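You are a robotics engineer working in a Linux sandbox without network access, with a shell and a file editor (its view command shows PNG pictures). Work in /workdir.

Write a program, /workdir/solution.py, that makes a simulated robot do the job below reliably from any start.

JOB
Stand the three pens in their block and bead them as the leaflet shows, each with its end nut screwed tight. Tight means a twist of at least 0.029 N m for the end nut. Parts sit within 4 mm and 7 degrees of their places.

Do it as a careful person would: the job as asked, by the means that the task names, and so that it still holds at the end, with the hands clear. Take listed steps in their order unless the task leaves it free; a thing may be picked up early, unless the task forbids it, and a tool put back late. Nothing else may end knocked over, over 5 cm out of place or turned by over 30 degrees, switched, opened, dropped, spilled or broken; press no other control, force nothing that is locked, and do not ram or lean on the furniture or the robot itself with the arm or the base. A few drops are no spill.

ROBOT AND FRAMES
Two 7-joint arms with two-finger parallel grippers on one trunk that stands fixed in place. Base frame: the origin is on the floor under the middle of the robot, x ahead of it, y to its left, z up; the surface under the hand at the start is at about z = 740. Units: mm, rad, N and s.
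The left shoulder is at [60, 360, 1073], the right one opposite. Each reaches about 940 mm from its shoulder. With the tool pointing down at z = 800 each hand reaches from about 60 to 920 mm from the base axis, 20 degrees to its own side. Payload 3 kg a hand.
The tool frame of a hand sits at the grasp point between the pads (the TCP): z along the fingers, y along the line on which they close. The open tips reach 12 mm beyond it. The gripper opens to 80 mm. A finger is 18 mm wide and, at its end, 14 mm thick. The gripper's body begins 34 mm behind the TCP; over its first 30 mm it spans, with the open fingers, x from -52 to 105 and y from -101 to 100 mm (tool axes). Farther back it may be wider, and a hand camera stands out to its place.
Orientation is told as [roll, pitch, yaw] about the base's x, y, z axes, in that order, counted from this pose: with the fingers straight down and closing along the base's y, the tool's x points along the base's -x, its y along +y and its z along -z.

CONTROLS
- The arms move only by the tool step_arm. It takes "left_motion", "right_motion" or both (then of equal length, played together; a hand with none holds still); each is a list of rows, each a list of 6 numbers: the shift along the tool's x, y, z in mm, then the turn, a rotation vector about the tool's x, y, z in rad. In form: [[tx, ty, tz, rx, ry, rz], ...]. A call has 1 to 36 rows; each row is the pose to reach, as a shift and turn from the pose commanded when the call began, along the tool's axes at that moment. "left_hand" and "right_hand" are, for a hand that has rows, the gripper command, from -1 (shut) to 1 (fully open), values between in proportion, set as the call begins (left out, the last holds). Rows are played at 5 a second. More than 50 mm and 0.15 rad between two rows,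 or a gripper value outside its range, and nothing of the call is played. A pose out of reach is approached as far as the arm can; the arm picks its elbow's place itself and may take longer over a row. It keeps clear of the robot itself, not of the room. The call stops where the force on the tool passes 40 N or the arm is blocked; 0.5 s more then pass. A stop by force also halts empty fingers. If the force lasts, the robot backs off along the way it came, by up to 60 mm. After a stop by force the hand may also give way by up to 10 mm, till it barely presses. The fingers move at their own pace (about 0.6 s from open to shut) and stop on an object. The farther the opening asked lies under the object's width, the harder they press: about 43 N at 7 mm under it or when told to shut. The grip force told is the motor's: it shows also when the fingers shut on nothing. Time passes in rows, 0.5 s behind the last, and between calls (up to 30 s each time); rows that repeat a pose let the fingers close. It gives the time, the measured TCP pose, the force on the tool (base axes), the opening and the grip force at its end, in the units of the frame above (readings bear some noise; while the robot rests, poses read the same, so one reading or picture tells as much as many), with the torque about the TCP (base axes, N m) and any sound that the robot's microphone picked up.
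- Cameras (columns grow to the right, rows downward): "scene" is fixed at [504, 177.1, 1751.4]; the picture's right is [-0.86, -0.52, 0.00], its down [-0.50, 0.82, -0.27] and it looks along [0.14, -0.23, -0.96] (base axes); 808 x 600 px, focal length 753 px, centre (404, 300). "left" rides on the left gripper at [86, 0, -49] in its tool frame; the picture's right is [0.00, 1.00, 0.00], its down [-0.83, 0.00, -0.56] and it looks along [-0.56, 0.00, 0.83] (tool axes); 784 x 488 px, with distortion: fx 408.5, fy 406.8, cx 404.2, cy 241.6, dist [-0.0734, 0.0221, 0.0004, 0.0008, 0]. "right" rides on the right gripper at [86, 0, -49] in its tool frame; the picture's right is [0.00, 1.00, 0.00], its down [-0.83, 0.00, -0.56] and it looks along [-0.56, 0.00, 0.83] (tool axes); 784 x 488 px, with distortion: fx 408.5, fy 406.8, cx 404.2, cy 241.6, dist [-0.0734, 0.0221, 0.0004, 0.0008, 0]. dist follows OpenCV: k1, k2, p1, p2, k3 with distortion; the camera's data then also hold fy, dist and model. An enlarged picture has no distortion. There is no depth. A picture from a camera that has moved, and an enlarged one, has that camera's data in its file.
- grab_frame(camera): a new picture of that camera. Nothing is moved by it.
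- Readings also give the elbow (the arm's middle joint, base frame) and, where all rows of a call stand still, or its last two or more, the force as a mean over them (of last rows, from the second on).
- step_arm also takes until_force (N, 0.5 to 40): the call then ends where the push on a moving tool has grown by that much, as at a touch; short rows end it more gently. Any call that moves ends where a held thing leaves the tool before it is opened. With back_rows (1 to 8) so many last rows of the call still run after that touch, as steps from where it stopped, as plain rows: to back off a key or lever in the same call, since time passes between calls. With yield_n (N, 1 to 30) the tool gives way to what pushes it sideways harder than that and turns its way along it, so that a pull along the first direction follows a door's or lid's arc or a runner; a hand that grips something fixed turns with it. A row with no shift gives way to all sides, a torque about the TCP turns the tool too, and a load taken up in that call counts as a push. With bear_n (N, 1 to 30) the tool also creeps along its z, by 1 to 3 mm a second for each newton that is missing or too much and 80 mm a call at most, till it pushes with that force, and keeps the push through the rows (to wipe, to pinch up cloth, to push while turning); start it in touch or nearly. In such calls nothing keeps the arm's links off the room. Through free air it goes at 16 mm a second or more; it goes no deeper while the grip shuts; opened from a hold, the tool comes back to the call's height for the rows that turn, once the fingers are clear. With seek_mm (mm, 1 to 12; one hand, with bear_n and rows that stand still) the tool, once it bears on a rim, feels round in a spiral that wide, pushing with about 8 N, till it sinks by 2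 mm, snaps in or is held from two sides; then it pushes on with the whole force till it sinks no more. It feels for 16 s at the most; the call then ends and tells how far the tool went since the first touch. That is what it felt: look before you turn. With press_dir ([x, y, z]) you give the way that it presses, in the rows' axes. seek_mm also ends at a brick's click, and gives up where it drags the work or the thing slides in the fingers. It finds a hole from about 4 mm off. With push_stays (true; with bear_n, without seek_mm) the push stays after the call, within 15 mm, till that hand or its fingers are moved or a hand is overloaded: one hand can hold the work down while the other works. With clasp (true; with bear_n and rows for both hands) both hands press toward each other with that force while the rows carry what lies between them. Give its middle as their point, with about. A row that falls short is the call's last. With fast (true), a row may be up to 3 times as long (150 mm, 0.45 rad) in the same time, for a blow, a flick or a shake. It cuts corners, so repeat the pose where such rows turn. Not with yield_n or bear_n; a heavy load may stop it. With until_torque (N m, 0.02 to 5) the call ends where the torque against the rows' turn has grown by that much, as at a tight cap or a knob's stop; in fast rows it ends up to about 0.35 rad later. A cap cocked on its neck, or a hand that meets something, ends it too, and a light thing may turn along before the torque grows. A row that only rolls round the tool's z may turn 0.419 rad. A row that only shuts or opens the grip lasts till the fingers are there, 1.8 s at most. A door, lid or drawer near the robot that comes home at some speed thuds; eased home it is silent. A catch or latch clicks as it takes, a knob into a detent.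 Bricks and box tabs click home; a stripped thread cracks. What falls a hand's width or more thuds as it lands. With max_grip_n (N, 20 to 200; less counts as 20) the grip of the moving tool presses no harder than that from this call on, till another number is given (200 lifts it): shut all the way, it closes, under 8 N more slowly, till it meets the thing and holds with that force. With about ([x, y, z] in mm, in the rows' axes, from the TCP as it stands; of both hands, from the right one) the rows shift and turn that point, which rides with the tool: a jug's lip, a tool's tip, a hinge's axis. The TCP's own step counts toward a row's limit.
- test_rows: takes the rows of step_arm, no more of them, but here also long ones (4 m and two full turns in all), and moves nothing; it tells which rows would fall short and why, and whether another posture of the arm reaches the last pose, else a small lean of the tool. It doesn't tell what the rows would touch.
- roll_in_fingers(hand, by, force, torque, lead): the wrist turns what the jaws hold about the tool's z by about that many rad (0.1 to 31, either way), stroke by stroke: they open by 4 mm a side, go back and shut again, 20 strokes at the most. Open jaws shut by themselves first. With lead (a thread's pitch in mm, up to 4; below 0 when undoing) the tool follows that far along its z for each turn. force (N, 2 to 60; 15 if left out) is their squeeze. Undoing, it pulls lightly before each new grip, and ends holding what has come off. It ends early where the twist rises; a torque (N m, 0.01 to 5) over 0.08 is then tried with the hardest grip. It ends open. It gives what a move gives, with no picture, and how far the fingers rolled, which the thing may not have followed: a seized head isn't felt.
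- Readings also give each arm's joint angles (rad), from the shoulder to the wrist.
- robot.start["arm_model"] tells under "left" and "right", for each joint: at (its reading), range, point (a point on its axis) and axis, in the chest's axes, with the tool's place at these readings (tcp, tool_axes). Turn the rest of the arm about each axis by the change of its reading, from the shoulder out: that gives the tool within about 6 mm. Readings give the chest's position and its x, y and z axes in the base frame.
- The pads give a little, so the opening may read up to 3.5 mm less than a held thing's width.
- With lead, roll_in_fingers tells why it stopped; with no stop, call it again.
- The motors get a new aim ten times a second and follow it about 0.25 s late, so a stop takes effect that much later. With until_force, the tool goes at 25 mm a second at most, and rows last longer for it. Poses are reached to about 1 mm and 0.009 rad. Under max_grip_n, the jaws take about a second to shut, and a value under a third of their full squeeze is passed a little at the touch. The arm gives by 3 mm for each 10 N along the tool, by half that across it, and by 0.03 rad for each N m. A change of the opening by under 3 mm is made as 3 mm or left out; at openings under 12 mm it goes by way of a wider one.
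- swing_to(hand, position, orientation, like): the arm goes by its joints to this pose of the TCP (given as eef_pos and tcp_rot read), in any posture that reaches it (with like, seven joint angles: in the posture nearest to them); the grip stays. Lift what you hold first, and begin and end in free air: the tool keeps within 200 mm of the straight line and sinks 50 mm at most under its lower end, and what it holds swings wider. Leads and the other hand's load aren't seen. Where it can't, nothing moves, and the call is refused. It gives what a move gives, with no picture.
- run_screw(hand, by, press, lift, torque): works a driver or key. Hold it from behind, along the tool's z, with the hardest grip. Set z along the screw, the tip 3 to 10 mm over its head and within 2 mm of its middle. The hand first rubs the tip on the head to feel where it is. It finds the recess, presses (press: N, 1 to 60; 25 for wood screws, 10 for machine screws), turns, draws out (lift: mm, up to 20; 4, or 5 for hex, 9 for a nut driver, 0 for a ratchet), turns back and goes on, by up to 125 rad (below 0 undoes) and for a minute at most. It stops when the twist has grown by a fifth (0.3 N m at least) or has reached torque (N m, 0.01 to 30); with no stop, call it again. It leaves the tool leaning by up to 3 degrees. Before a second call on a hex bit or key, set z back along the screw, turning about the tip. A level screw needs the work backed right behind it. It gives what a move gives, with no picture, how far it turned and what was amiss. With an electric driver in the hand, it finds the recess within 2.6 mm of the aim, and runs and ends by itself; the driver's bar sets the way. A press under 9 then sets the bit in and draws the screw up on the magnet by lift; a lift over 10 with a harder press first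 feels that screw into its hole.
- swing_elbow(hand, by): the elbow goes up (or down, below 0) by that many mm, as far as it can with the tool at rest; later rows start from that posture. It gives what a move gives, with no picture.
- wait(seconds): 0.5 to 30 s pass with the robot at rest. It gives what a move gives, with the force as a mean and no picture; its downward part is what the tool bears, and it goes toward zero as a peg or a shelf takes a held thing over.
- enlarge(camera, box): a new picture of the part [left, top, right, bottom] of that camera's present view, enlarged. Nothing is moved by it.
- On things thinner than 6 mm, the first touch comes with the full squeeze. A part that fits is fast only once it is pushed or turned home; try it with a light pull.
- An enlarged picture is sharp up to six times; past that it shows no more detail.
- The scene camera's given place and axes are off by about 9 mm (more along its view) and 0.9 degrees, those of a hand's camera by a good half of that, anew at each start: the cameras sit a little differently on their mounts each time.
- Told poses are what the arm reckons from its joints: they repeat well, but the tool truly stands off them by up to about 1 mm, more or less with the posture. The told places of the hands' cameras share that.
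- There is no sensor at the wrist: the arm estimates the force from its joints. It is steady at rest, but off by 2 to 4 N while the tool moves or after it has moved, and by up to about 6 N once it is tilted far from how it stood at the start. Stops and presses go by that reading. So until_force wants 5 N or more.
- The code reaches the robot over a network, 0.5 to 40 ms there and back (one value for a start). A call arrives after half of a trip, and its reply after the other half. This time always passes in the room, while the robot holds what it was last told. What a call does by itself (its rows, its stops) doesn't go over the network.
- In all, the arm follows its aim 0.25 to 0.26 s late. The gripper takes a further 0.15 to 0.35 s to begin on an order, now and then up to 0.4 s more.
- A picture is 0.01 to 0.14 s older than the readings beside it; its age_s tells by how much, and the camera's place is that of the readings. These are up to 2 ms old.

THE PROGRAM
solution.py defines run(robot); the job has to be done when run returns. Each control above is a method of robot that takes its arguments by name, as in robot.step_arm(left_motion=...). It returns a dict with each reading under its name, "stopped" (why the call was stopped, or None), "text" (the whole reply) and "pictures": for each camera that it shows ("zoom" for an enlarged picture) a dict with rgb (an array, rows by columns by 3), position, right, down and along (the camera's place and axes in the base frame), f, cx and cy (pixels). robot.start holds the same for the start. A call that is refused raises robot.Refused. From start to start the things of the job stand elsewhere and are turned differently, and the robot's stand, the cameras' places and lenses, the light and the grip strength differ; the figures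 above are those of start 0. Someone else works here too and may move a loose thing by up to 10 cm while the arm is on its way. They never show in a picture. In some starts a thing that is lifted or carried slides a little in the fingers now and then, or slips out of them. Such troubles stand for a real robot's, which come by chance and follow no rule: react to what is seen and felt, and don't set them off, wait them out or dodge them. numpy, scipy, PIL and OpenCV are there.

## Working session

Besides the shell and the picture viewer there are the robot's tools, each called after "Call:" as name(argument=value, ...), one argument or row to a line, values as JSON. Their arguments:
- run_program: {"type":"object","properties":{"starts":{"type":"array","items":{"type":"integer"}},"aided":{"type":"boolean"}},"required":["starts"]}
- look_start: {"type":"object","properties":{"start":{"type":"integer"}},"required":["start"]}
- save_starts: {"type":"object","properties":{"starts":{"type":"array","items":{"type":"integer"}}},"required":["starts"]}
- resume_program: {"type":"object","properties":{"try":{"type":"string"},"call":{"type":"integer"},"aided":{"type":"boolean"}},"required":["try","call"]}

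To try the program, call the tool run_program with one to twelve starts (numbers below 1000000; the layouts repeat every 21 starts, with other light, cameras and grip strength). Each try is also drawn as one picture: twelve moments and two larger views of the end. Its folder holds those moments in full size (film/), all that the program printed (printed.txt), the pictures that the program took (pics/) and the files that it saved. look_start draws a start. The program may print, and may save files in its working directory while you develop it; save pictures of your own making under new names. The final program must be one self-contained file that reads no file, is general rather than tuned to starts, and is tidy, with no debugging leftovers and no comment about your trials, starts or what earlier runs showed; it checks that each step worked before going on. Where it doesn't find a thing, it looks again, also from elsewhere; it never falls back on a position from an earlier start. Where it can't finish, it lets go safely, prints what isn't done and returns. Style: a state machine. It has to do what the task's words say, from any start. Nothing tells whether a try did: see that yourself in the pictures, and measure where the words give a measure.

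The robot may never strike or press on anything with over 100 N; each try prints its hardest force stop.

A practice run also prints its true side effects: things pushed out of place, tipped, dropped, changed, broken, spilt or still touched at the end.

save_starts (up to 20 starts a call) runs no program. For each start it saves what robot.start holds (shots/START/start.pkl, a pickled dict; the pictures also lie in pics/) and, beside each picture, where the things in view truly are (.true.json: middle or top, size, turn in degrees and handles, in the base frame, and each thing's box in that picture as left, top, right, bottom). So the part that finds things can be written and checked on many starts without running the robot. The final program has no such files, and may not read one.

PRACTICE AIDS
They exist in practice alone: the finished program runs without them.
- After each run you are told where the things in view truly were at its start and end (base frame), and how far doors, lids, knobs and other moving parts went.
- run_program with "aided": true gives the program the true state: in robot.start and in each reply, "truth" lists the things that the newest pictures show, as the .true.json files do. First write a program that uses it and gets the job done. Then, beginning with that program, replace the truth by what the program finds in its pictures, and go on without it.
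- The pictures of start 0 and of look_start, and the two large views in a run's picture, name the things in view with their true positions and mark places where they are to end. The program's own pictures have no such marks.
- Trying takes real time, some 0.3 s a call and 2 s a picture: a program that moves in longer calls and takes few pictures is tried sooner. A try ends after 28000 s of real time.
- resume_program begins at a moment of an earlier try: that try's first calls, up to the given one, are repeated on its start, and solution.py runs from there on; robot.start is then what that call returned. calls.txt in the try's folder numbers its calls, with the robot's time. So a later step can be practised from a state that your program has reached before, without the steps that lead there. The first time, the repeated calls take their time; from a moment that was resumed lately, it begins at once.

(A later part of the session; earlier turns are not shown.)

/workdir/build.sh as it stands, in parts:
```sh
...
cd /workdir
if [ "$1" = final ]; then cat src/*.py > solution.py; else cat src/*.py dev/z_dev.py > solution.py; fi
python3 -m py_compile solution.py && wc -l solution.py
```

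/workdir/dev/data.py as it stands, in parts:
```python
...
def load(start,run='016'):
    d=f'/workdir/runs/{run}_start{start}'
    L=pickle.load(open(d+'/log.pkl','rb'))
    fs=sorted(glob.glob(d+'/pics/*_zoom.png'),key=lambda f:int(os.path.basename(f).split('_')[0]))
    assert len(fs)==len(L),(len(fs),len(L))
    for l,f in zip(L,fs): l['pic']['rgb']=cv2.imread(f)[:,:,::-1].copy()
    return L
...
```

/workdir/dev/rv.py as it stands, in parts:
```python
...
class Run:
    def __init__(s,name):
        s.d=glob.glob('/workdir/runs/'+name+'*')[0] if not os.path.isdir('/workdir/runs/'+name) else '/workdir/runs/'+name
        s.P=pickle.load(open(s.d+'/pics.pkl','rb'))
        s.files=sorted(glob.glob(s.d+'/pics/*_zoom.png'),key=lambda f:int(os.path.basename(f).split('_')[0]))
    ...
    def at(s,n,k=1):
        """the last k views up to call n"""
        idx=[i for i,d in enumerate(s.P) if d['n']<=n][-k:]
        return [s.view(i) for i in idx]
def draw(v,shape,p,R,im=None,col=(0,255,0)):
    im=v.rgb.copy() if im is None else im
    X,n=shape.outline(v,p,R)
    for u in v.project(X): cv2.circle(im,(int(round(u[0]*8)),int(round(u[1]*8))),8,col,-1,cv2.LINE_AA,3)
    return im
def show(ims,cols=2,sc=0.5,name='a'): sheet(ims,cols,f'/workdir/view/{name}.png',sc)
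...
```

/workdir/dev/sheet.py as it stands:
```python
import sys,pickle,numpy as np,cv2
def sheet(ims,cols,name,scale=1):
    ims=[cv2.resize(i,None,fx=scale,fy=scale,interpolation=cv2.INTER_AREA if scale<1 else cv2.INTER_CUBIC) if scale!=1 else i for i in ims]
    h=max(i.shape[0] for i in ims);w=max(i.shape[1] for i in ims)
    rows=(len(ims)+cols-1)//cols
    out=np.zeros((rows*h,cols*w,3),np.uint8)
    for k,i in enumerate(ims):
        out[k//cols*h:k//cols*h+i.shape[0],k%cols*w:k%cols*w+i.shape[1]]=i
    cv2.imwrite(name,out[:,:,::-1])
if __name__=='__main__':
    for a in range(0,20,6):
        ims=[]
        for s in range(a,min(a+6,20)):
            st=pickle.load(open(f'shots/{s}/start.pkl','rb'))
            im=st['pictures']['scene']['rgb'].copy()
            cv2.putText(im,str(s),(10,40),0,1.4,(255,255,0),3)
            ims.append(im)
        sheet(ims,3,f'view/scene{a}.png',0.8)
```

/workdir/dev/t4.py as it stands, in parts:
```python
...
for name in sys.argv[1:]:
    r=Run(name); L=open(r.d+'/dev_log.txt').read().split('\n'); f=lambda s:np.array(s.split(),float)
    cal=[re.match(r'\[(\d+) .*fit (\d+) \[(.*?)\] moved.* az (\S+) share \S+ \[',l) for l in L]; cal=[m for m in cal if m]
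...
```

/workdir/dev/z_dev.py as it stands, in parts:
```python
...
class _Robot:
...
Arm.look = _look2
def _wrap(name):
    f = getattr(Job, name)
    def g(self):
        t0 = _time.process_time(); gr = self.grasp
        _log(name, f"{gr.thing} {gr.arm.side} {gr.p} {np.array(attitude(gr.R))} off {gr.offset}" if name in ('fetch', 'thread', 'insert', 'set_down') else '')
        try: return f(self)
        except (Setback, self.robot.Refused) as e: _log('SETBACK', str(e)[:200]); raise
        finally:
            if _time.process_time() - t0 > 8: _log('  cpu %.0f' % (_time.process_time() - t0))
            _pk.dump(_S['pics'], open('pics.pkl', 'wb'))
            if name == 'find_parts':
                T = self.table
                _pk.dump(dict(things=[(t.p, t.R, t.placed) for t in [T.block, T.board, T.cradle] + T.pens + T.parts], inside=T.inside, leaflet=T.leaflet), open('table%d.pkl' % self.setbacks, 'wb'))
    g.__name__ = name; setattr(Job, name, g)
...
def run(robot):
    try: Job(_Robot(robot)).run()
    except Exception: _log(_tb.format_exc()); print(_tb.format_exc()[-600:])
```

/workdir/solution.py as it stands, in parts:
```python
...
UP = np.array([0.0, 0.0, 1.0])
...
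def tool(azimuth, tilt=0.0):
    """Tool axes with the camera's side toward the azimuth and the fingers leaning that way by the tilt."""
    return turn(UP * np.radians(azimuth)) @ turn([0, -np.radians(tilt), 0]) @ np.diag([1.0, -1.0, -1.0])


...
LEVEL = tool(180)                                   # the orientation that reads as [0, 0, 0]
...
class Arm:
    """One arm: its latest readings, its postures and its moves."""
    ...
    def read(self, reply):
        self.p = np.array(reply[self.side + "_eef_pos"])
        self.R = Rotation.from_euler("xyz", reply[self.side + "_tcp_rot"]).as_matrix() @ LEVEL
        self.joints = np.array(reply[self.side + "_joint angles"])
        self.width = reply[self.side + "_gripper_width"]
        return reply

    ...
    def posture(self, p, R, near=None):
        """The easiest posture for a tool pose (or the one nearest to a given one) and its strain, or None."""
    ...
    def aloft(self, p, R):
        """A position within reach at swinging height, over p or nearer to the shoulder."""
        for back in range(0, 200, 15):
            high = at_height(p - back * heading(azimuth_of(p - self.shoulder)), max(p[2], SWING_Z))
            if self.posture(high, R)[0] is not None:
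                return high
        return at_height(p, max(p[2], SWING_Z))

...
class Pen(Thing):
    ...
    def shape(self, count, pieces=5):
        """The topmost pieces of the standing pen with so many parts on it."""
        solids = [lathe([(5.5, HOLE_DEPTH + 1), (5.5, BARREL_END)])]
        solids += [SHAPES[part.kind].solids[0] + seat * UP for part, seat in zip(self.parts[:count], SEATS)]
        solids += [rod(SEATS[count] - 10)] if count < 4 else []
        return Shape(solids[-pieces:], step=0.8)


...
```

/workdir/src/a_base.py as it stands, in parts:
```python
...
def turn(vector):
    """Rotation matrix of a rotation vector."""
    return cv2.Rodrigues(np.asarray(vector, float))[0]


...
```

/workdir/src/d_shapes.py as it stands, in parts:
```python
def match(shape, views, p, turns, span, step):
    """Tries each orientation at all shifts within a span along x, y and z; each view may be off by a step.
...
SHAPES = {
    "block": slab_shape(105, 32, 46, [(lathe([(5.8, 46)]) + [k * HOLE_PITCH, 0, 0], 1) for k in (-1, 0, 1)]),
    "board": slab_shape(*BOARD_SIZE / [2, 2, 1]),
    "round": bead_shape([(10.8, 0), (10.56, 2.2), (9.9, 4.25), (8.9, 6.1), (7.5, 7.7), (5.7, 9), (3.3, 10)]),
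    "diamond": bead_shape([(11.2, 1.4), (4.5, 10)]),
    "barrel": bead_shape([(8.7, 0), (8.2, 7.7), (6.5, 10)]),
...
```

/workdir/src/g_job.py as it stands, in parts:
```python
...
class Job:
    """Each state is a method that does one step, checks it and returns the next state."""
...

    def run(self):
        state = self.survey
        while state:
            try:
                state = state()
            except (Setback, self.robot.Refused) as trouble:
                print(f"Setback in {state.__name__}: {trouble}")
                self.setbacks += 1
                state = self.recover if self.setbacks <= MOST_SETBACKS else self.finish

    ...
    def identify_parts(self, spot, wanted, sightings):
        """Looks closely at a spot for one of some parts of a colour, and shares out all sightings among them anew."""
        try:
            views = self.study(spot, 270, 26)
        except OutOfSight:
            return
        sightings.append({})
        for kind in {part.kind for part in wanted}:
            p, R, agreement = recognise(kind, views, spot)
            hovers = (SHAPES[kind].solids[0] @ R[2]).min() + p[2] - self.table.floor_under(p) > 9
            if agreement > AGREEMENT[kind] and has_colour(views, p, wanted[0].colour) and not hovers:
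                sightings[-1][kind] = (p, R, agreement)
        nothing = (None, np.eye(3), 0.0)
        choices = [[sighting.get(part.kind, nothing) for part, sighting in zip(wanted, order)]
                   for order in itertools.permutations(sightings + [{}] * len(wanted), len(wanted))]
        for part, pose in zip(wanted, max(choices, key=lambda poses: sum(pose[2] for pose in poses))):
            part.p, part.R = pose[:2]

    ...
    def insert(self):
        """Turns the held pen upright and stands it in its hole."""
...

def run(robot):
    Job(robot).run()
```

```bash
cd /workdir && cat > dev/lg.py <<'EOF'
#!/usr/bin/env python3
import sys,re,glob
# lg.py run_start from to [regex]
d=glob.glob('/workdir/runs/'+sys.argv[1].replace('_','_start'))[0]
lo,hi=int(sys.argv[2]),int(sys.argv[3]); rx=sys.argv[4] if len(sys.argv)>4 else ''
on=False
for l in open(d+'/dev_log.txt'):
    m=re.match(r'\[(\d+) ',l)
    if m: on=lo<=int(m[1])<=hi
    if on and re.search(rx,l):
        l=re.sub(r'\s+',' ',l).replace('[ ','[').replace(' ]',']').replace('-0. ','0 ').replace('. ',' ').replace('.]',']').replace('axis [0 0 100]','up').replace(' bead','').replace('moved','mv').replace('agree ','').replace('locate','loc').replace('recognise','rec').replace(' tilt',' t')
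        print(l[:int(sys.argv[5]) if len(sys.argv)>5 else 200])
EOF
chmod +x dev/lg.py; dev/lg.py 020_2 190 420
```

```text
[196 283s] loc 1 [801.1 -269.9 756.1] mv [0 0 0.3] axis [-10.2 99.3 -6.5] 0.96 | end nut err [1.1 0.1 2.1] t 90 
[198 284s] loc 1 [800.6 -269.8 800.4] mv [0 0 0] axis [-10.1 99.5 0.4] 0.78 | end nut err [0.6 0.2 1.4] t 90 
[198 284s] set_down steel nut right [800.8 -266.7 764.9] [-84.2 44.9] off [-4.2 0 8.7] 
[210 302s] loc 2 [725 -356.4 749.1] mv [-0.4 0.2 0.2] up 0.78 | end nut err [1 -1.4 1.1] t 0 
[210 302s] rec nut [725 -356.4 749.1] mv [1.1 -4.3 -1.3] up 0.78 | end nut err [1 -1.4 1.1] t 0 
[210 302s] choose 
[210 302s] fetch pen block left [740.8 59.9 775.1] [90.1 0] off [0 0 36] 
[215 314s] fit 1 [739.8 59.6 739.1] mv [-1.1 -0.2 0] az -89.9 share 0.99 
[215 314s] loc 1 [739.8 59.6 762.3] mv [-1.1 -0.2 0] up 0.97 | pen block err [-0.2 -0.4 -0.7] t 0 
[222 323s] set_down pen block left [739.9 60 775.7] [90.2 0.1] off [-0.4 0 36.6] 
[234 339s] fit 2 [612.4 122.1 740] mv [0.4 0.1 -0] az -81.7 share 0.62 
[234 339s] choose 
[234 339s] fetch pink pen left [698.7 350.3 763.1] [4.7 -12] off [-56.5 0 14.4] 
[239 351s] loc 1 [715.9 352 760.8] mv [2 0.4 -0] axis [99.7 8.1 0.1] 0.79 | pink pen err [-0.1 0 1.8] t 90 
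[246 358s] loc 1 [715.5 351.9 759.8] mv [-0.5 0.5 -1.3] axis [99.7 8.1 0.4] 0.80 | pink pen err [-0.5 0.9 0.8] t 90 
[248 359s] loc 1 [715.5 352 804.3] mv [-0.2 0 -0.1] axis [99.7 8.1 0.4] 0.70 | pink pen err [-0.5 0 0.3] t 90 
[248 359s] insert pink pen left [700.5 350.4 763.8] [4.9 -11.7] off [-56.2 0 14.8] 
[255 370s] fit 2 [612 121.8 739.8] mv [-0.5 -0.3 -0.1] az -81.8 share 0.82 
[256 370s] loc 1 [550.2 138.7 879.1] mv [0.6 -0.6 -0.2] axis [-0.8 0.3 100] 0.78 | pink pen err [-0.8 0.7 0.1] t 0 
[263 378s] STOP step_arm stopped in row 6 (left hand): the force on the tool changed by as much as was asked; the commanded pose now lies on the row's line, as far along as th 
[269 383s] loc 2 [601.2 193.3 841.8] mv [-0.9 0.2 0.5] axis [0.1 2.1 100] 0.54 | pink pen err [-0.8 0.3 19.8] t 3 
[269 383s] choose 
[269 383s] fetch teal pen left [702.9 299.5 763.1] [4.7 -11.9] off [-56.5 0 14.5] 
[274 393s] loc 1 [720 300.8 760.7] mv [1.9 0.1 -0] axis [99.7 8.1 0.1] 0.83 | teal pen err [0 -0.2 1.7] t 90 
[281 400s] loc 1 [719.7 300.2 759.8] mv [-0.4 0.6 -1.2] axis [99.7 8.1 0.5] 0.80 | teal pen err [-0.3 0.2 0.8] t 90 
[283 402s] loc 1 [719.2 300.9 803.9] mv [-0.4 0 -0.1] axis [99.7 8.1 0.4] 0.73 | teal pen err [-0.8 0.9 -0.1] t 90 
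[283 402s] insert teal pen left [705.1 298.7 763.2] [5 -11.8] off [-56.7 0 14.5] 
[290 412s] fit 2 [612.2 121.7 739.7] mv [0.2 -0.1 -0.1] az -81.7 share 0.82 
[291 412s] loc 1 [560.4 68.4 878.6] mv [1.3 -0.2 -0.8] axis [-1.6 -0.4 100] 0.76 | teal pen err [-0.6 0.4 0.6] t 1 
[298 420s] STOP step_arm stopped in row 6 (left hand): the force on the tool changed by as much as was asked; the commanded pose now lies on the row's line, as far along as th 
[304 424s] loc 2 [610.7 119.7 841.9] mv [-1.2 1.1 0.7] axis [-0.3 -3.3 99.9] 0.86 | teal pen err [-1.3 -0.3 19.9] t 2 
[304 424s] choose 
[304 424s] fetch black pen left [696.4 400 763.2] [4.2 -12.9] off [-56.3 0 16.2] 
[309 435s] loc 1 [710.7 399.6 758.8] mv [-0.6 -1.5 0] axis [99.7 7.3 -1.6] 0.78 | black pen err [-1.3 0.6 -0.2] t 90 
[316 442s] loc 1 [711.4 399.1 759.5] mv [0.6 0.2 -0.9] axis [99.7 7.3 0.6] 0.82 | black pen err [-0.6 0.1 0.5] t 90 
[318 443s] loc 1 [711.3 400.1 804.4] mv [0 0 0.1] axis [99.7 7.3 0.7] 0.73 | black pen err [0.3 0.1 0.4] t 90 
[318 443s] insert black pen left [695.9 397.8 763.6] [4.1 -13.1] off [-56.2 0 16.7] 
[325 453s] fit 2 [612.3 121.9 739.7] mv [0.1 0.2 -0] az -81.9 share 0.75 
[326 453s] loc 1 [571.7 -1 874.6] mv [1.1 0.2 -5.1] axis [0.5 0.1 100] 0.69 | black pen err [2.7 0 -5.4] t 1 
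[337 464s] loc 2 [620.8 54.1 840.8] mv [-1.2 -0.4 -0.4] axis [-0.2 2.1 100] 0.70 | black pen err [-0.2 0.1 18.8] t 2 
[337 464s] choose 
[337 464s] fetch white round right [616.7 -182.5 753.5] [195 0] off [0 0 2.7] 
[345 477s] loc 1 [617 -182.5 750.9] mv [0.3 0 0.1] up 0.94 | white round err [1 -0.5 0.9] t 0 
[352 484s] loc 1 [617 -182.4 750.8] mv [0 -0.1 -0.1] axis [-0.4 -0.8 100] 0.77 | white round err [1 -0.4 0.8] t 0 
[354 485s] loc 1 [616.6 -182.3 795.5] mv [0 -0.1 0] axis [-1 -0.4 100] 0.74 | white round err [0.6 -0.3 0.5] t 0 
[354 485s] thread white round right [617.5 -182.2 753.7] [195 0] off [0.6 0 2.8] 
[359 490s] loc 2 [603.1 192.9 843.3] mv [1.5 -0.5 2.1] axis [-0.8 2.3 100] 0.67 | pink pen err [1.1 -0.1 21.3] t 3 
[360 490s] loc 1 [569.8 223.4 930.1] mv [0 0 -0] axis [0.8 -1.3 100] 0.76 | white round err [0.8 0.4 1.1] t 0 
[369 500s] loc 1 [603.1 193.4 841.5] mv [0 0.6 -0.3] axis [-0.8 2.3 100] 0.77 | white round err [1.1 -0.6 1.5] t 2 
[369 500s] choose 
[369 500s] fetch blue barrel right [788.4 -377.6 753.5] [180 0] off [0 0 3] 
[373 507s] loc 1 [788.4 -377.4 750.5] mv [0.1 0.2 0.1] up 0.86 | blue barrel err [1.4 -1.4 0.5] t 0 
[380 514s] loc 1 [788.4 -377.5 750.9] mv [0 -0.1 0.4] axis [0.2 0 100] 0.76 | blue barrel err [1.4 -0.5 0.9] t 0 
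[382 516s] loc 1 [788.1 -377.5 796.3] mv [0 -0.1 0] axis [0.2 0 100] 0.85 | blue barrel err [1.1 -0.5 1.3] t 0 
[382 516s] thread blue barrel right [788.8 -377.4 753.3] [180 -0.1] off [0.4 0 2.8] 
[387 522s] loc 2 [613.1 120.3 841] mv [0.7 -0.7 -0.3] axis [0.2 -1 100] 0.61 | teal pen err [1.1 0.3 19] t 2 
[388 522s] loc 1 [582.2 155.5 929.7] mv [0.1 -0.1 0] axis [1.1 -0.7 100] 0.84 | blue barrel err [1.2 -0.5 0.7] t 0 
[394 528s] STOP step_arm stopped in row 4 (right hand): the force on the tool changed by as much as was asked; the commanded pose now lies on the row's line, as far along as t 
[400 532s] loc 2 [612.9 120.2 841.6] mv [0.7 -0.8 0.4] axis [0 -1 100] 0.61 | teal pen err [0.9 0.2 19.6] t 2 
[401 532s] loc 1 [582.2 155.7 930.3] mv [0.1 -0.1 0.1] axis [3.5 2.4 99.9] 0.80 | blue barrel err [1.2 -0.3 0.3] t 2 
[410 542s] loc 1 [614.1 121.9 840.1] mv [1.2 1.7 -0] axis [0 -1 100] 0.72 | blue barrel err [2.1 -0.1 0.1] t 0 
[410 542s] choose 
[410 542s] fetch orange round right [832.4 -400.4 753.5] [180 0] off [0 0 2.5] 
[413 548s] loc 1 [832.4 -400.3 751.1] mv [0 0.2 0.1] up 0.90 | orange round err [0.4 -1.3 1.1] t 0 
[417 553s] loc 1 [832.4 -400.4 750.8] mv [0 -0.1 -0.3] axis [-0.2 0 100] 0.80 | orange round err [0.4 -1.4 0.8] t 0 
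[419 554s] loc 1 [832.5 -400.5 795.6] mv [0 -0.1 0] axis [0.1 0 100] 0.84 | orange round err [0.5 -1.5 0.6] t 0 
[419 554s] thread orange round right [832.6 -400.3 753.7] [179.7 -0.1] off [0.2 0 2.6] 
```

```bash
cd /workdir && dev/lg.py 020_2 420 800 'STOP|SETB|NOTE|SOUND|loc 2|thread|hold|tighten|survey|Not' 130; echo; dev/lg.py 020_3 190 400 '' 170
```

```text
[446 584s] thread red diamond right [640.8 -122.3 753.5] [194.8 -0.1] off [0.2 0 2.6] 
[474 613s] thread white diamond right [827.4 -76 755] [179.9 -12] off [0.2 0 3.9] 
[502 643s] thread purple barrel right [602.1 -22 755.2] [255 -11.9] off [0.4 0 4.4] 
[527 671s] thread yellow round right [840.9 -3.7 756.4] [-0.1 34] off [-1.7 0 5.2] 
[555 700s] thread green round right [660.6 -35.2 753.4] [-75 0.1] off [0.2 0 2.7] 
[581 726s] thread pink diamond right [707.2 -240.4 761.5] [209.9 -0.1] off [0.1 0 2.8] 
[606 753s] thread steel nut right [755.2 -190.6 761.4] [225.4 0] off [0.2 0 4] 
[632 781s] thread steel nut right [724.4 -356.3 753.4] [180.3 0] off [-0.3 0 4.2] 
[659 808s] thread steel nut right [756.7 -239.5 761.1] [195.3 0] off [-0.4 0 3.9] 
[674 822s] hold_pen 
[687 840s] tighten 
[688 840s] SETBACK it found no way there; nothing mv 
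[691 844s] survey 
[721 883s] survey 
[729 895s] SETBACK the right arm can't reach [730 -110 1060] 
[729 895s] survey 
[733 899s] SETBACK the right arm can't reach [730 -110 1060] 
[733 899s] survey 
[737 902s] SETBACK the right arm can't reach [730 -110 1060] 

[192 284s] loc 1 [762 -248.9 745.8] mv [0 0 -0.1] axis [99.2 13 -0.1] 0.76 | end nut err [0 0.1 -0.2] t 90 
[194 287s] loc 1 [762.1 -249.2 790.9] mv [0 0 0] axis [99.2 13 -0.1] 0.76 | end nut err [0.1 -0.2 -1.1] t 90 
[194 287s] set_down steel nut right [761.9 -248.2 753.5] [-82.1 0] off [0.7 0 7.7] 
[206 301s] loc 2 [703.5 -260.1 747] mv [-0.1 -0.1 0.1] axis [15.8 -98.8 0] 0.63 | end nut err [-1.5 -0.1 -0] t 90 
[206 301s] rec nut [703.5 -260.1 747] mv [-0.6 0.4 0.1] axis [15.8 -98.8 0] 0.63 | end nut err [-1.5 -0.1 -0] t 90 
[206 301s] choose 
[206 301s] fetch steel nut right [703.9 -262.1 756.2] [-80.9 -25] off [2 0 9.2] 
[211 312s] loc 1 [705 -262.1 747] mv [1.5 -2 -0] axis [15.8 -98.8 0] 0.74 | end nut err [0 -2.1 -0] t 90 
[218 320s] loc 1 [705.3 -262 745.7] mv [0 0 -1.3] axis [15.8 -98.7 -4.3] 0.80 | end nut err [0.3 -2 -0.3] t 90 
[220 321s] loc 1 [705 -262.2 790.4] mv [0 0 -0] axis [15.8 -98.7 -3.8] 0.79 | end nut err [0 -2.2 -0.6] t 90 
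[220 321s] set_down steel nut right [705.6 -263.6 755.9] [-81 -25] off [2.3 0 8.8] 
[233 342s] loc 2 [707.7 -258.9 747.9] mv [-0.2 -0.3 -0] up 0.69 | end nut err [-0.3 0.1 -0.1] t 0 
[233 342s] rec nut [707.7 -258.9 747.9] mv [-4.2 -3.8 -4] up 0.69 | end nut err [-0.3 0.1 -0.1] t 0 
[233 342s] choose 
[233 342s] fetch pen block left [746.8 192.1 776.8] [181.5 0] off [0 0 36] 
[238 353s] fit 1 [747 192.1 740.7] mv [0.1 -0.1 -0.1] az 1.5 share 0.99 
[238 353s] loc 1 [747 192.1 763.9] mv [0.1 -0.1 -0.1] up 0.97 | pen block err [0 0.1 0.9] t 0 
[245 363s] set_down pen block left [746.8 191.9 777.2] [181.2 -0.1] off [-0.1 0 36.5] 
[260 386s] fit 2 [601.2 -105.3 738.8] mv [0.1 1.1 -1.2] az 89.7 share 0.69 
[260 386s] choose 
[260 386s] fetch pink pen left [831.8 370.7 762.4] [-14.7 -6.2] off [-57.6 0 6.9] 
[268 402s] loc 1 [849.6 366 761.5] mv [2.8 -0.7 0] axis [96.7 -25.4 -0.3] 0.84 | pink pen err [1.6 -1 2.5] t 90 
[275 409s] loc 1 [850 366.1 761.9] mv [0.5 0.3 -1.7] axis [96.7 -25.4 2.5] 0.87 | pink pen err [1 0.1 0.9] t 90 
[277 411s] loc 1 [849.9 366.2 807.5] mv [0.2 0 0.6] axis [96.7 -25.4 2.2] 0.81 | pink pen err [1.9 -0.8 1.5] t 90 
[277 411s] insert pink pen left [834.5 369.9 762.2] [-14.6 -6.5] off [-57.5 0 6.9] 
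[284 422s] fit 2 [598.5 -104.9 740.2] mv [-2.7 0.4 1.4] az 87.7 share 0.48 
[284 422s] SETBACK the block is not where it was 
[284 422s] recover 
[286 424s] set_down pink pen left [834.5 369.9 762.2] [-14.6 -6.5] off [-57.5 0 6.9] 
[289 427s] SETBACK it found no way there; nothing mv 
[289 427s] recover 
[291 429s] set_down pink pen left [834.5 369.9 762.2] [-14.6 -6.5] off [-57.5 0 6.9] 
[292 429s] SETBACK it found no way there; nothing mv 
[292 429s] recover 
[294 432s] set_down pink pen left [834.5 369.9 762.2] [-14.6 -6.5] off [-57.5 0 6.9] 
[295 432s] SETBACK it found no way there; nothing mv 
[295 432s] finish 
[297 435s] SOUND heard: thud, thud 
```

```bash
cd /workdir && python3 - <<'EOF'
p='dev/z_dev.py'; s=open(p).read()
s=s.replace("""def _wrap(name):
    f = getattr(Job, name)
    def g(self):
""","""import os as _os, gzip as _gz
class _P(_pk.Pickler):
    def persistent_id(s, o):
        if isinstance(o, type) and globals().get(o.__name__) is o and o.__name__ in ('Job', 'Arm', 'Table', 'Thing', 'Part', 'Pen', 'Grasp'): return o.__name__
        if isinstance(o, _Robot): return 'robot'
        if isinstance(o, View): return 'view'
class _U(_pk.Unpickler):
    def persistent_load(s, k): return _S['robot'] if k == 'robot' else None if k == 'view' else globals()[k]
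def _dump(job, name):
    _os.makedirs('states', exist_ok=True)
    st = job.robot.start; small = {k: st[k] for k in ('arm_model', 'chest position')}
    small['pictures'] = {k: dict(v, rgb=np.zeros(v['rgb'].shape[:2] + (0,))) for k, v in st['pictures'].items()}
    with _gz.open('states/%d_%s.pkl' % (_S['n'], name), 'wb', 1) as fh: _P(fh).dump((job, small))
def _wrap(name):
    f = getattr(Job, name)
    def g(self):
        if name not in ('find_fixtures', 'find_pens', 'find_parts', 'calibrate'): _dump(self, name)
""")
s=s.replace("""def run(robot):
    try: Job(_Robot(robot)).run()
""","""def _resume(robot, path):
    _S['robot'] = rb = _Robot(robot); job, small = _U(_gz.open(path)).load()
    rb.start = dict(robot.start); rb.start.update(small); base = _os.path.basename(path)[:-4].split('_', 1)
    for a in job.arms: a.read(robot.start)
    _S['n'] = int(base[0]); job.setbacks = 0
    fresh = Job(rb)
    for new, old in ((fresh, job), (fresh.table, job.table), (fresh.left, job.left), (fresh.right, job.right)):
        for k, v in vars(new).items():
            if not hasattr(old, k): setattr(old, k, v)
    return job, getattr(job, base[1])
def run(robot):
    try:
        if 'arm_model' in robot.start: Job(_Robot(robot)).run()
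        else:
            job, state = _resume(robot, open('/workdir/dev/resume.txt').read().strip()); job.run(state)
""")
open(p,'w').write(s)
p='src/g_job.py'; s=open(p).read()
s=s.replace("""    def run(self):
        state = self.survey
        while state:""","""    def run(self, state):
        while state:""").replace("    Job(robot).run()","    job = Job(robot)\n    job.run(job.survey)")
open(p,'w').write(s)
p='dev/z_dev.py'; s=open(p).read()
s=s.replace("Job(_Robot(robot)).run()","job = Job(_Robot(robot)); job.run(job.survey)"); open(p,'w').write(s)
EOF
cat src/*.py > solution.py; cat >> solution.py <<'EOF'
import pickle
np.set_printoptions(precision=2, suppress=True, linewidth=200)
def run(robot):
    st=pickle.load(open('/workdir/shots/2/start.pkl','rb'))
    class RB:
        start=dict(st); 
        def __getattr__(s,k): return getattr(robot,k)
    RB.start.update({k:v for k,v in robot.start.items() if k!='pictures'})
    L,R=Arm(RB(),'left'),Arm(RB(),'right')
    print('L',L.p,L.joints,robot.start['left_elbow'],'R',R.p,R.joints)
    Q=tool(18.2)
    def sw(p,Q,like=True):
        g=R.posture(p,Q)[0]
        try:
            r=R.read(robot.swing_to(hand='right',position=list(p),orientation=Rotation.from_matrix(Q@LEVEL.T).as_euler('xyz').tolist(),**(dict(like=g[:7].tolist()) if like else {})))
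            print('ok',p,like,R.joints,None if g is None else g[:7]); return True
        except robot.Refused as e: print('refused',p,like,None if g is None else g[:7],e)
    p=np.array([602,191,944.])-45*Q[:,1]
    print(R.posture(p,Q)[0], R.aloft(p,Q))
    sw(R.aloft(p,Q),Q) or sw(R.aloft(p,Q),Q,False) or sw(np.array([600,50,1020.]),Q) or sw(np.array([600,-100,1020.]),Q)
    way=np.r_[R.R.T@(p+76*UP-R.p),0,0,0]
    print(robot.test_rows(right_motion=np.outer(np.arange(1,11)/10,way).tolist())['text'][:600])
    robot.grab_frame(camera='scene')
EOF
dev/lg.py 020_5 380 560 'STOP|SETB|NOTE|SOUND|loc|fit|thread|survey' 150 | tail -32; dev/lg.py 020_6 200 300 '' 150
```

```text
[441 610s] loc 2 [584.9 -339.5 750.2] mv [0.1 0.1 0.1] up 0.92 | white round err [-1.1 -0.5 0.2] t 0 
[441 610s] survey 
[460 633s] fit 6 [729.6 -245.8 740] mv [-0.4 0.2 -0] az -90.1 share 0.83 
[467 649s] fit 2 [721.1 -21.6 738.8] mv [1.1 0.4 -1.2] az 106.5 share 0.54 
[467 649s] SETBACK the block is not where it was 
[467 649s] survey 
[481 666s] fit 6 [729.7 -246 740] mv [-0.3 0 -0] az -90.0 share 0.80 
[488 683s] fit 2 [721.3 -21.6 738.4] mv [1.3 0.4 -1.6] az 106.5 share 0.57 
[494 690s] loc 2 [738.4 -88 840.9] mv [-1 0.4 1] axis [-1.9 0.3 100] 0.46 | pink pen err [-0.6 -2 18.9] t 3 
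[494 690s] loc 2 [740.3 -91.9 842.5] mv [1.9 -3.9 3.1] axis [-1.9 0.3 100] 0.04 | pink pen err [1.3 -5.9 20.5] t 3 
[494 690s] loc 2 [739.5 -91.9 861.2] mv [1.5 -3.9 1.8] axis [-1.9 0.3 100] 0.01 | pink pen err [0.5 -5.9 39.2] t 3 
[494 690s] loc 2 [739.1 -92 882.5] mv [1.5 -4.1 3.1] axis [-1.9 0.3 100] 0.08 | pink pen err [0.1 -6 60.5] t 3 
[494 690s] loc 2 [740.5 -89.4 895.7] mv [3.2 -1.6 -2.7] axis [-1.9 0.3 100] 0.14 | pink pen err [1.5 -3.4 73.7] t 3 
[498 694s] loc 2 [719.7 -20.6 840.9] mv [-1.9 -0.4 1] axis [0.3 1.5 100] 0.52 | teal pen err [-0.3 -1.6 18.9] t 2 
[498 694s] loc 2 [725 -24.7 842.4] mv [5.3 -4.1 3] axis [0.3 1.5 100] 0.07 | teal pen err [5 -5.7 20.4] t 2 
[498 694s] loc 2 [722.7 -24.2 860.3] mv [3 -3.9 0.9] axis [0.3 1.5 100] 0.06 | teal pen err [2.7 -5.2 38.3] t 2 
[498 694s] loc 2 [721.9 -24.5 876.3] mv [2.1 -4.5 -3.1] axis [0.3 1.5 100] 0.03 | teal pen err [1.9 -5.5 54.3] t 2 
[498 694s] loc 2 [722 -22.7 896] mv [2.1 -3 -2.4] axis [0.3 1.5 100] 0.22 | teal pen err [2 -3.7 74] t 2 
[506 704s] loc 2 [701.6 46.9 840.8] mv [-2.9 -0.4 0.9] axis [3.3 1.9 99.9] 0.71 | black pen err [-0.4 -0.1 18.8] t 2 
[506 704s] loc 2 [701.8 42.8 836.4] mv [0.2 -4.1 -2.9] axis [3.3 1.9 99.9] 0.09 | black pen err [-0.2 -4.2 14.4] t 2 
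[506 704s] loc 2 [697.7 51 862.9] mv [-4.5 3.7 3.6] axis [3.3 1.9 99.9] 0.04 | black pen err [-4.3 4 40.9] t 2 
[506 704s] loc 2 [698.2 51.5 882.7] mv [-4.7 3.9 3.4] axis [3.3 1.9 99.9] 0.05 | black pen err [-3.8 4.5 60.7] t 2 
[506 704s] loc 2 [704.7 47.1 896.4] mv [1.1 -1 -1.9] axis [3.3 1.9 99.9] 0.24 | black pen err [2.7 0.1 74.4] t 2 
[512 714s] loc 2 [943.4 603.9 761.2] mv [-0.1 -0.1 0.2] axis [-100 -0.3 -0] 0.20 | green round err [216.4 446.9 11.2] t 0 
[518 722s] loc 2 [956.3 603.8 761.4] mv [0.1 0.2 -0.2] axis [-100 -1.6 -0] 0.20 | green round err [229.3 446.8 11.4] t 0 
[524 729s] loc 2 [886.4 605.3 763.4] mv [-0.5 -0.2 0.8] axis [-100 -1.9 -0] 0.25 | green round err [159.4 448.3 13.4] t 0 
[530 735s] loc 2 [891.4 603.5 762.2] mv [-0.4 0 0.4] axis [-100 0.3 -0] 0.21 | green round err [164.4 446.5 12.2] t 0 
[536 742s] loc 2 [910.5 603.7 761.9] mv [-0.2 0.1 0.1] axis [-100 0.7 0] 0.20 | green round err [183.5 446.7 11.9] t 0 
[536 742s] survey 
[545 757s] SETBACK the right arm can't reach [730 -110 1060] 
[545 757s] survey 
[549 760s] SETBACK the right arm can't reach [730 -110 1060] 
[203 296s] loc 1 [608.7 129.2 750.1] mv [0 0.1 -0.8] axis [0.2 -0.2 100] 0.78 | red diamond err [-1.3 0.2 0.1] t 0 
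[205 298s] loc 1 [608.7 129.2 795.7] mv [0 0 -0] axis [-0.5 0 100] 0.87 | red diamond err [-2.3 0.2 0.7] t 0 
[205 298s] set_down red diamond left [608 129.3 754.8] [164.5 -12] off [0.2 0 3.9] 
[220 324s] loc 2 [704.4 42.6 750.3] mv [-0.1 -0.1 0.4] up 0.86 | red diamond err [-0.6 -0.4 0.3] t 0 
[220 324s] rec diamond [704.4 42.6 750.3] mv [-0.5 2.2 -0.4] up 0.86 | red diamond err [-0.6 -0.4 0.3] t 0 
[220 324s] choose 
[220 324s] fetch pen block left [771.6 138.8 775.8] [190.9 0] off [0 0 36] 
[225 334s] fit 1 [771.5 138.8 739.8] mv [-0.1 0 0] az -169.1 share 0.99 
[225 334s] loc 1 [771.5 138.8 763] mv [-0.1 0 0] up 0.96 | pen block err [-0.5 -0.2 0] t 0 
[232 343s] set_down pen block left [771.9 138.8 776.1] [190.9 -0.1] off [0.4 0 36.3] 
[245 360s] fit 2 [612.7 98.5 739.4] mv [1 0.3 -0.6] az -82.3 share 0.59 
[245 360s] choose 
[245 360s] fetch white diamond left [850.2 23.6 756.5] [0 34] off [-2 0 6.4] 
[250 372s] loc 1 [852.8 22.9 750.2] mv [0.6 -0.7 0.1] up 0.88 | white diamond err [-0.2 -1.1 0.2] t 0 
[257 379s] loc 1 [852.9 23.5 750.1] mv [0.1 -0.1 -0.1] axis [1.2 0 100] 0.77 | white diamond err [-0.1 -0.5 0.1] t 0 
[259 381s] loc 1 [853.2 23 795.1] mv [0.1 -0.1 0.2] axis [0.7 0 100] 0.84 | white diamond err [0.2 -1 0.1] t 0 
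[259 381s] set_down white diamond left [850.4 23.6 755.9] [0 34] off [-1.2 0 6.1] 
[261 385s] NOTE left hand out of reach, approached as far as the arm can: row 8 (row 8: the arm is stretched; short by 2.0 mm and 0.14 rad) 
[261 385s] SETBACK the left arm did not get to [824 42 935]: it fell short 
[261 385s] recover 
[262 386s] set_down white diamond left [850.4 23.6 755.9] [0 34] off [-1.2 0 6.1] 
[264 388s] NOTE left hand out of reach, approached as far as the arm can: row 1 (row 1: the arm is stretched; short by 2.0 mm and 0.122 rad) 
[264 388s] SETBACK the left arm did not get to [799 60 935]: it fell short 
[264 388s] recover 
[265 389s] set_down white diamond left [850.4 23.6 755.9] [0 34] off [-1.2 0 6.1] 
[267 390s] NOTE left hand out of reach, approached as far as the arm can: row 1 (row 1: the arm is stretched; short by 3.0 mm and 0.122 rad) 
[267 390s] SETBACK the left arm did not get to [798 61 935]: it fell short 
[267 390s] recover 
[268 392s] set_down white diamond left [850.4 23.6 755.9] [0 34] off [-1.2 0 6.1] 
[270 393s] NOTE left hand out of reach, approached as far as the arm can: row 1 (row 1: the arm is stretched; short by 3.0 mm and 0.122 rad) 
[270 393s] SETBACK the left arm did not get to [797 62 935]: it fell short 
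[270 393s] finish 
[271 394s] SOUND heard: thud 
```

Call:
resume_program(
  try="runs/020_start2",
  call=687,
)

```text
start 2: the program ran to its end; ended at 845 s after 5 calls; force stops 0; side effects: bp pink pen is still touched; picture: runs/021_start2/film.png
truly, at the start (base frame, mm): pen block middle [740.0, 60.0, 763.0], turned -90.0 degrees; pink pen middle [716.0, 352.0, 759.0], turned -85.0 degrees; white round bead middle [616.0, -182.0, 750.0], turned -64.0 degrees; red diamond bead middle [640.0, -121.0, 750.0], turned -36.0 degrees; yellow round bead middle [842.0, -4.0, 750.0], turned -24.0 degrees; teal pen middle [720.0, 301.0, 759.0], turned -85.0 degrees; blue barrel bead middle [787.0, -376.0, 750.0], turned -138.0 degrees; white diamond bead middle [827.0, -75.0, 750.0], turned 94.0 degrees; green round bead middle [660.0, -35.0, 750.0], turned 77.0 degrees; black pen middle [712.0, 401.0, 759.0], turned -85.0 degrees; orange round bead middle [832.0, -399.0, 750.0], turned 154.0 degrees; purple barrel bead middle [601.0, -21.0, 750.0], turned -171.0 degrees; pink diamond bead middle [706.0, -240.0, 758.0], turned -88.0 degrees; end nut middle [756.0, -238.0, 756.0], turned -88.0 degrees; end nut middle [754.0, -190.0, 756.0], turned -88.0 degrees; end nut middle [800.0, -270.0, 754.0], turned -89.0 degrees
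truly, at the end (base frame, mm): pen block middle [609.0, 123.0, 763.0], turned -83.0 degrees; pink pen middle [601.0, 193.0, 822.0], turned -95.0 degrees; white round bead middle [601.0, 192.0, 840.0], turned -34.0 degrees; red diamond bead middle [601.0, 192.0, 860.0], turned -9.0 degrees; yellow round bead middle [601.0, 193.0, 880.0], turned -53.0 degrees; teal pen middle [609.0, 122.0, 822.0], turned -72.0 degrees; blue barrel bead middle [609.0, 122.0, 840.0], turned -99.0 degrees; white diamond bead middle [609.0, 123.0, 860.0], turned 120.0 degrees; green round bead middle [609.0, 122.0, 880.0], turned 13.0 degrees; black pen middle [617.0, 52.0, 822.0], turned -93.0 degrees; orange round bead middle [617.0, 51.0, 840.0], turned -165.0 degrees; purple barrel bead middle [616.0, 51.0, 860.0], turned -108.0 degrees; pink diamond bead middle [616.0, 50.0, 880.0], turned -98.0 degrees; end nut middle [616.0, 50.0, 901.0], turned -66.0 degrees; end nut middle [601.0, 193.0, 901.0], turned -87.0 degrees; end nut middle [609.0, 122.0, 901.0], turned -53.0 degrees
L [597.5 191.9 816.2] [ 0.37  0.63  0.13  2.39 -2.52  1.48 -0.14] [291.1, 259.1, 1280.0] R [ 479.2 -480.8 1049.9] [-0.18 -0.31 -0.1   2.46 -0.04  0.99 -0.25]
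[   0.82    1.04    0.04    0.78   -0.04    1.33   -2.6   270.47 -127.03 1162.96  530.24  167.31 1151.  ] [ 577.98  222.54 1020.  ]
refused [ 577.98  222.54 1020.  ] True [ 0.82  0.91  0.04  0.82 -0.04  1.42 -2.6 ] it found no way there; nothing moved
refused [ 577.98  222.54 1020.  ] False [ 0.82  0.91  0.04  0.82 -0.04  1.42 -2.6 ] it found no way there; nothing moved
ok [ 600.   50. 1020.] True [ 0.63  0.44  0.02  1.59 -0.01  1.11 -2.81] [ 0.68  0.44 -0.03  1.59  0.02  1.11 -2.82]
right hand would fall short: row 10 (row 10: the arm is stretched; short by 9.0 mm and 0.0 rad; no clear posture reaches the last pose from here; it does with the tool turned by [0.471, -0.244, 0.0] rad about the base axes)
```

```bash
cd /workdir && python3 - <<'EOF'
import sys; sys.path.insert(0,'/workdir/dev')
from rv import *
r=Run('020_start3'); q=Run('020_start5'); B=SHAPES['block']
ims=[draw(v,B,np.array([598.5,-104.9,740.2]),turn(UP*np.radians(87.7))) for v in r.at(284,2)]
ims+=[draw(v,B,np.array([601.2,-105.3,738.8]),turn(UP*np.radians(89.7))) for v in r.at(260,2)]
ims+=[draw(v,B,np.array([721.1,-21.6,738.8]),turn(UP*np.radians(106.5))) for v in q.at(467,2)]
show(ims,2,0.9)
EOF
```

```text
(no output)
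```

View /workdir/view/a.png

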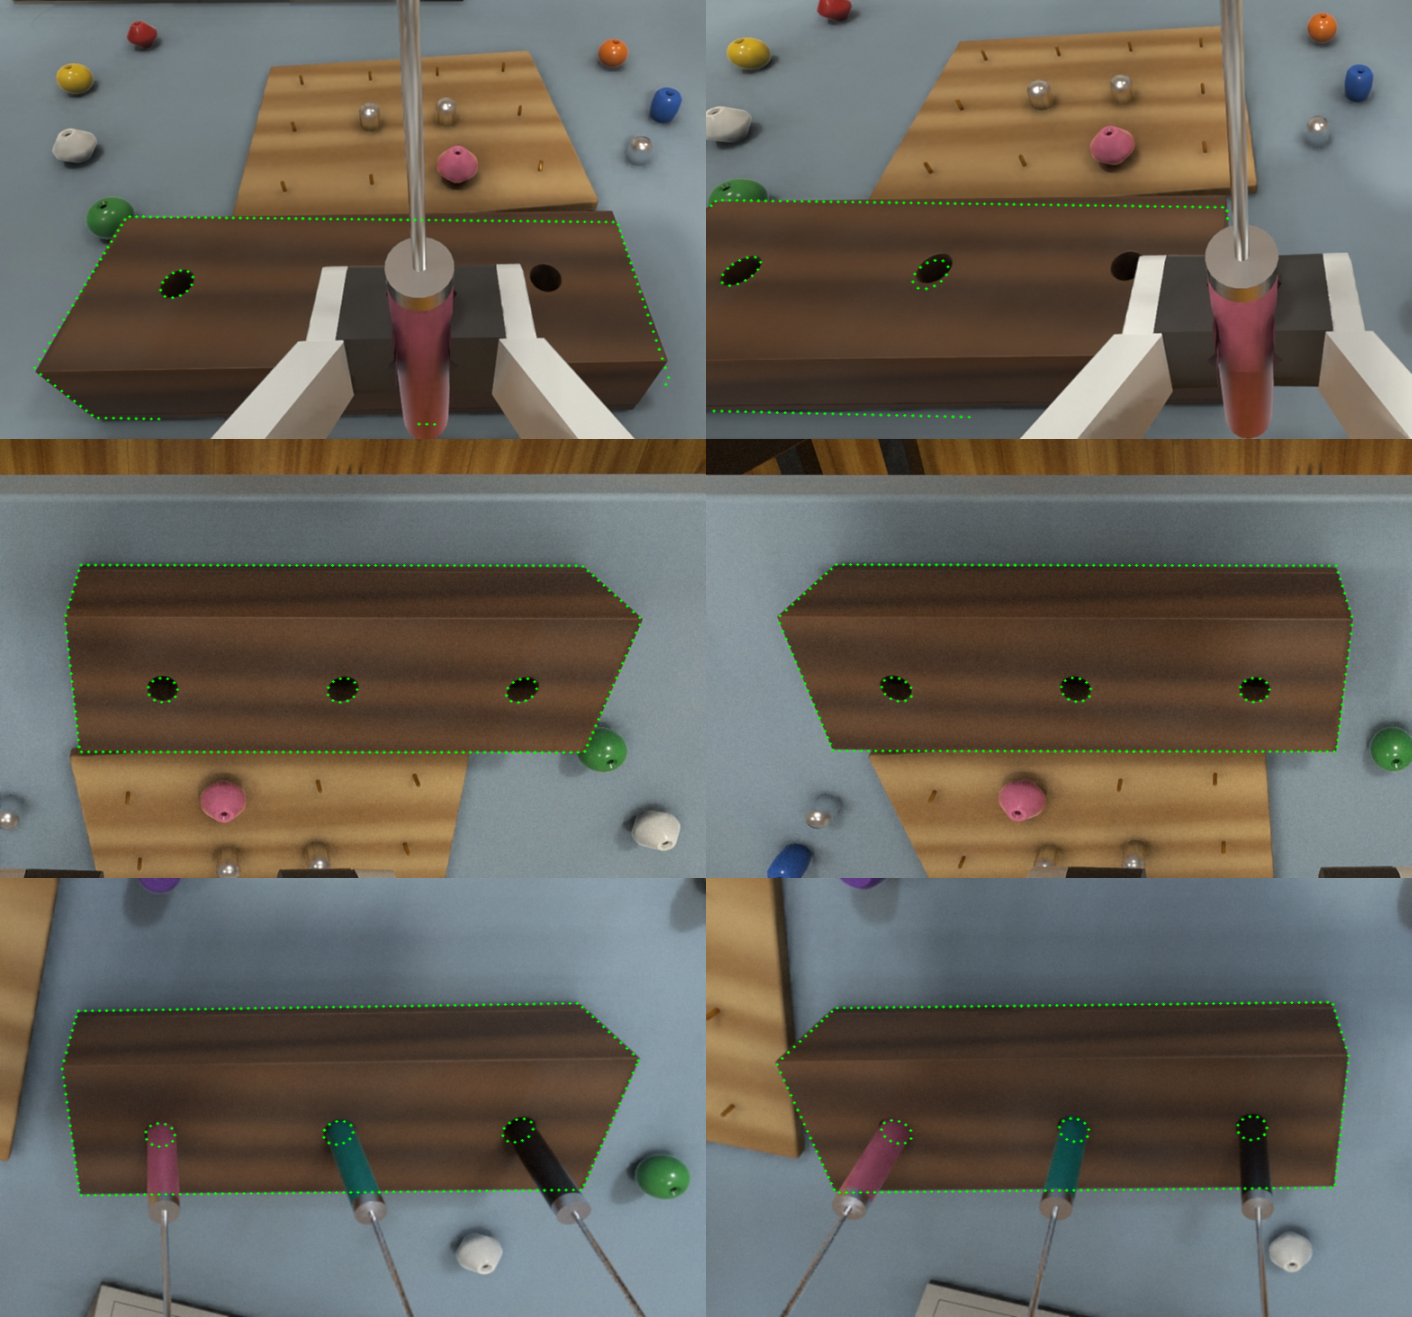

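```bash
cd /workdir && dev/lg.py 020_5 380 430 'STOP|SETB|NOTE|SOUND|loc|fit|thread|survey' 150 | tail -8; python3 - <<'EOF'
import sys,re; sys.path.insert(0,'/workdir/dev')
from rv import *
q=Run('020_start5'); r=Run('020_start2')
L=[l for l in open(q.d+'/dev_log.txt') if 'SETBACK the rod' in l][0]; n=int(L[1:].split()[0]); print(n)
ims=[v.rgb for v in q.at(n,2)+q.at(494,2)+r.at(269,2)+r.at(387,2)]
show(ims,2,0.75)
EOF
```

```text
[408 574s] loc 1 [587.8 -340.5 749.4] mv [0 0 -0.6] axis [-0.4 0 100] 0.97 | white round err [-1.2 -0.5 -0.6] t 0 
[410 576s] loc 1 [587.6 -340.5 794.8] mv [0 0 0] axis [-0.1 0 100] 0.92 | white round err [-1.4 -0.5 -0.2] t 0 
[410 576s] thread white round right [587.2 -340.5 753.1] [180.2 0] off [-0.6 0 3.1] 
[415 581s] loc 2 [739.3 -87.1 840.8] mv [-1.2 -1 -0.8] axis [0 2.2 100] 0.54 | pink pen err [0.3 -1.1 18.8] t 2 
[416 581s] loc 1 [723.8 -46.4 929.6] mv [0 0 0.1] axis [0.5 0.2 100] 0.72 | white round err [-1.2 -1.4 -0.4] t 0 
[422 588s] STOP step_arm stopped in row 4 (right hand): the force on the tool changed by as much as was asked; the commanded pose now lies on the row'
[428 592s] loc 2 [739.2 -87.2 840.8] mv [-0.8 -0.3 -0.8] axis [-0.4 1.4 100] 0.43 | pink pen err [0.2 -1.2 18.8] t 3 
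[428 592s] SETBACK the rod of the pink pen is not where it was 
428
```

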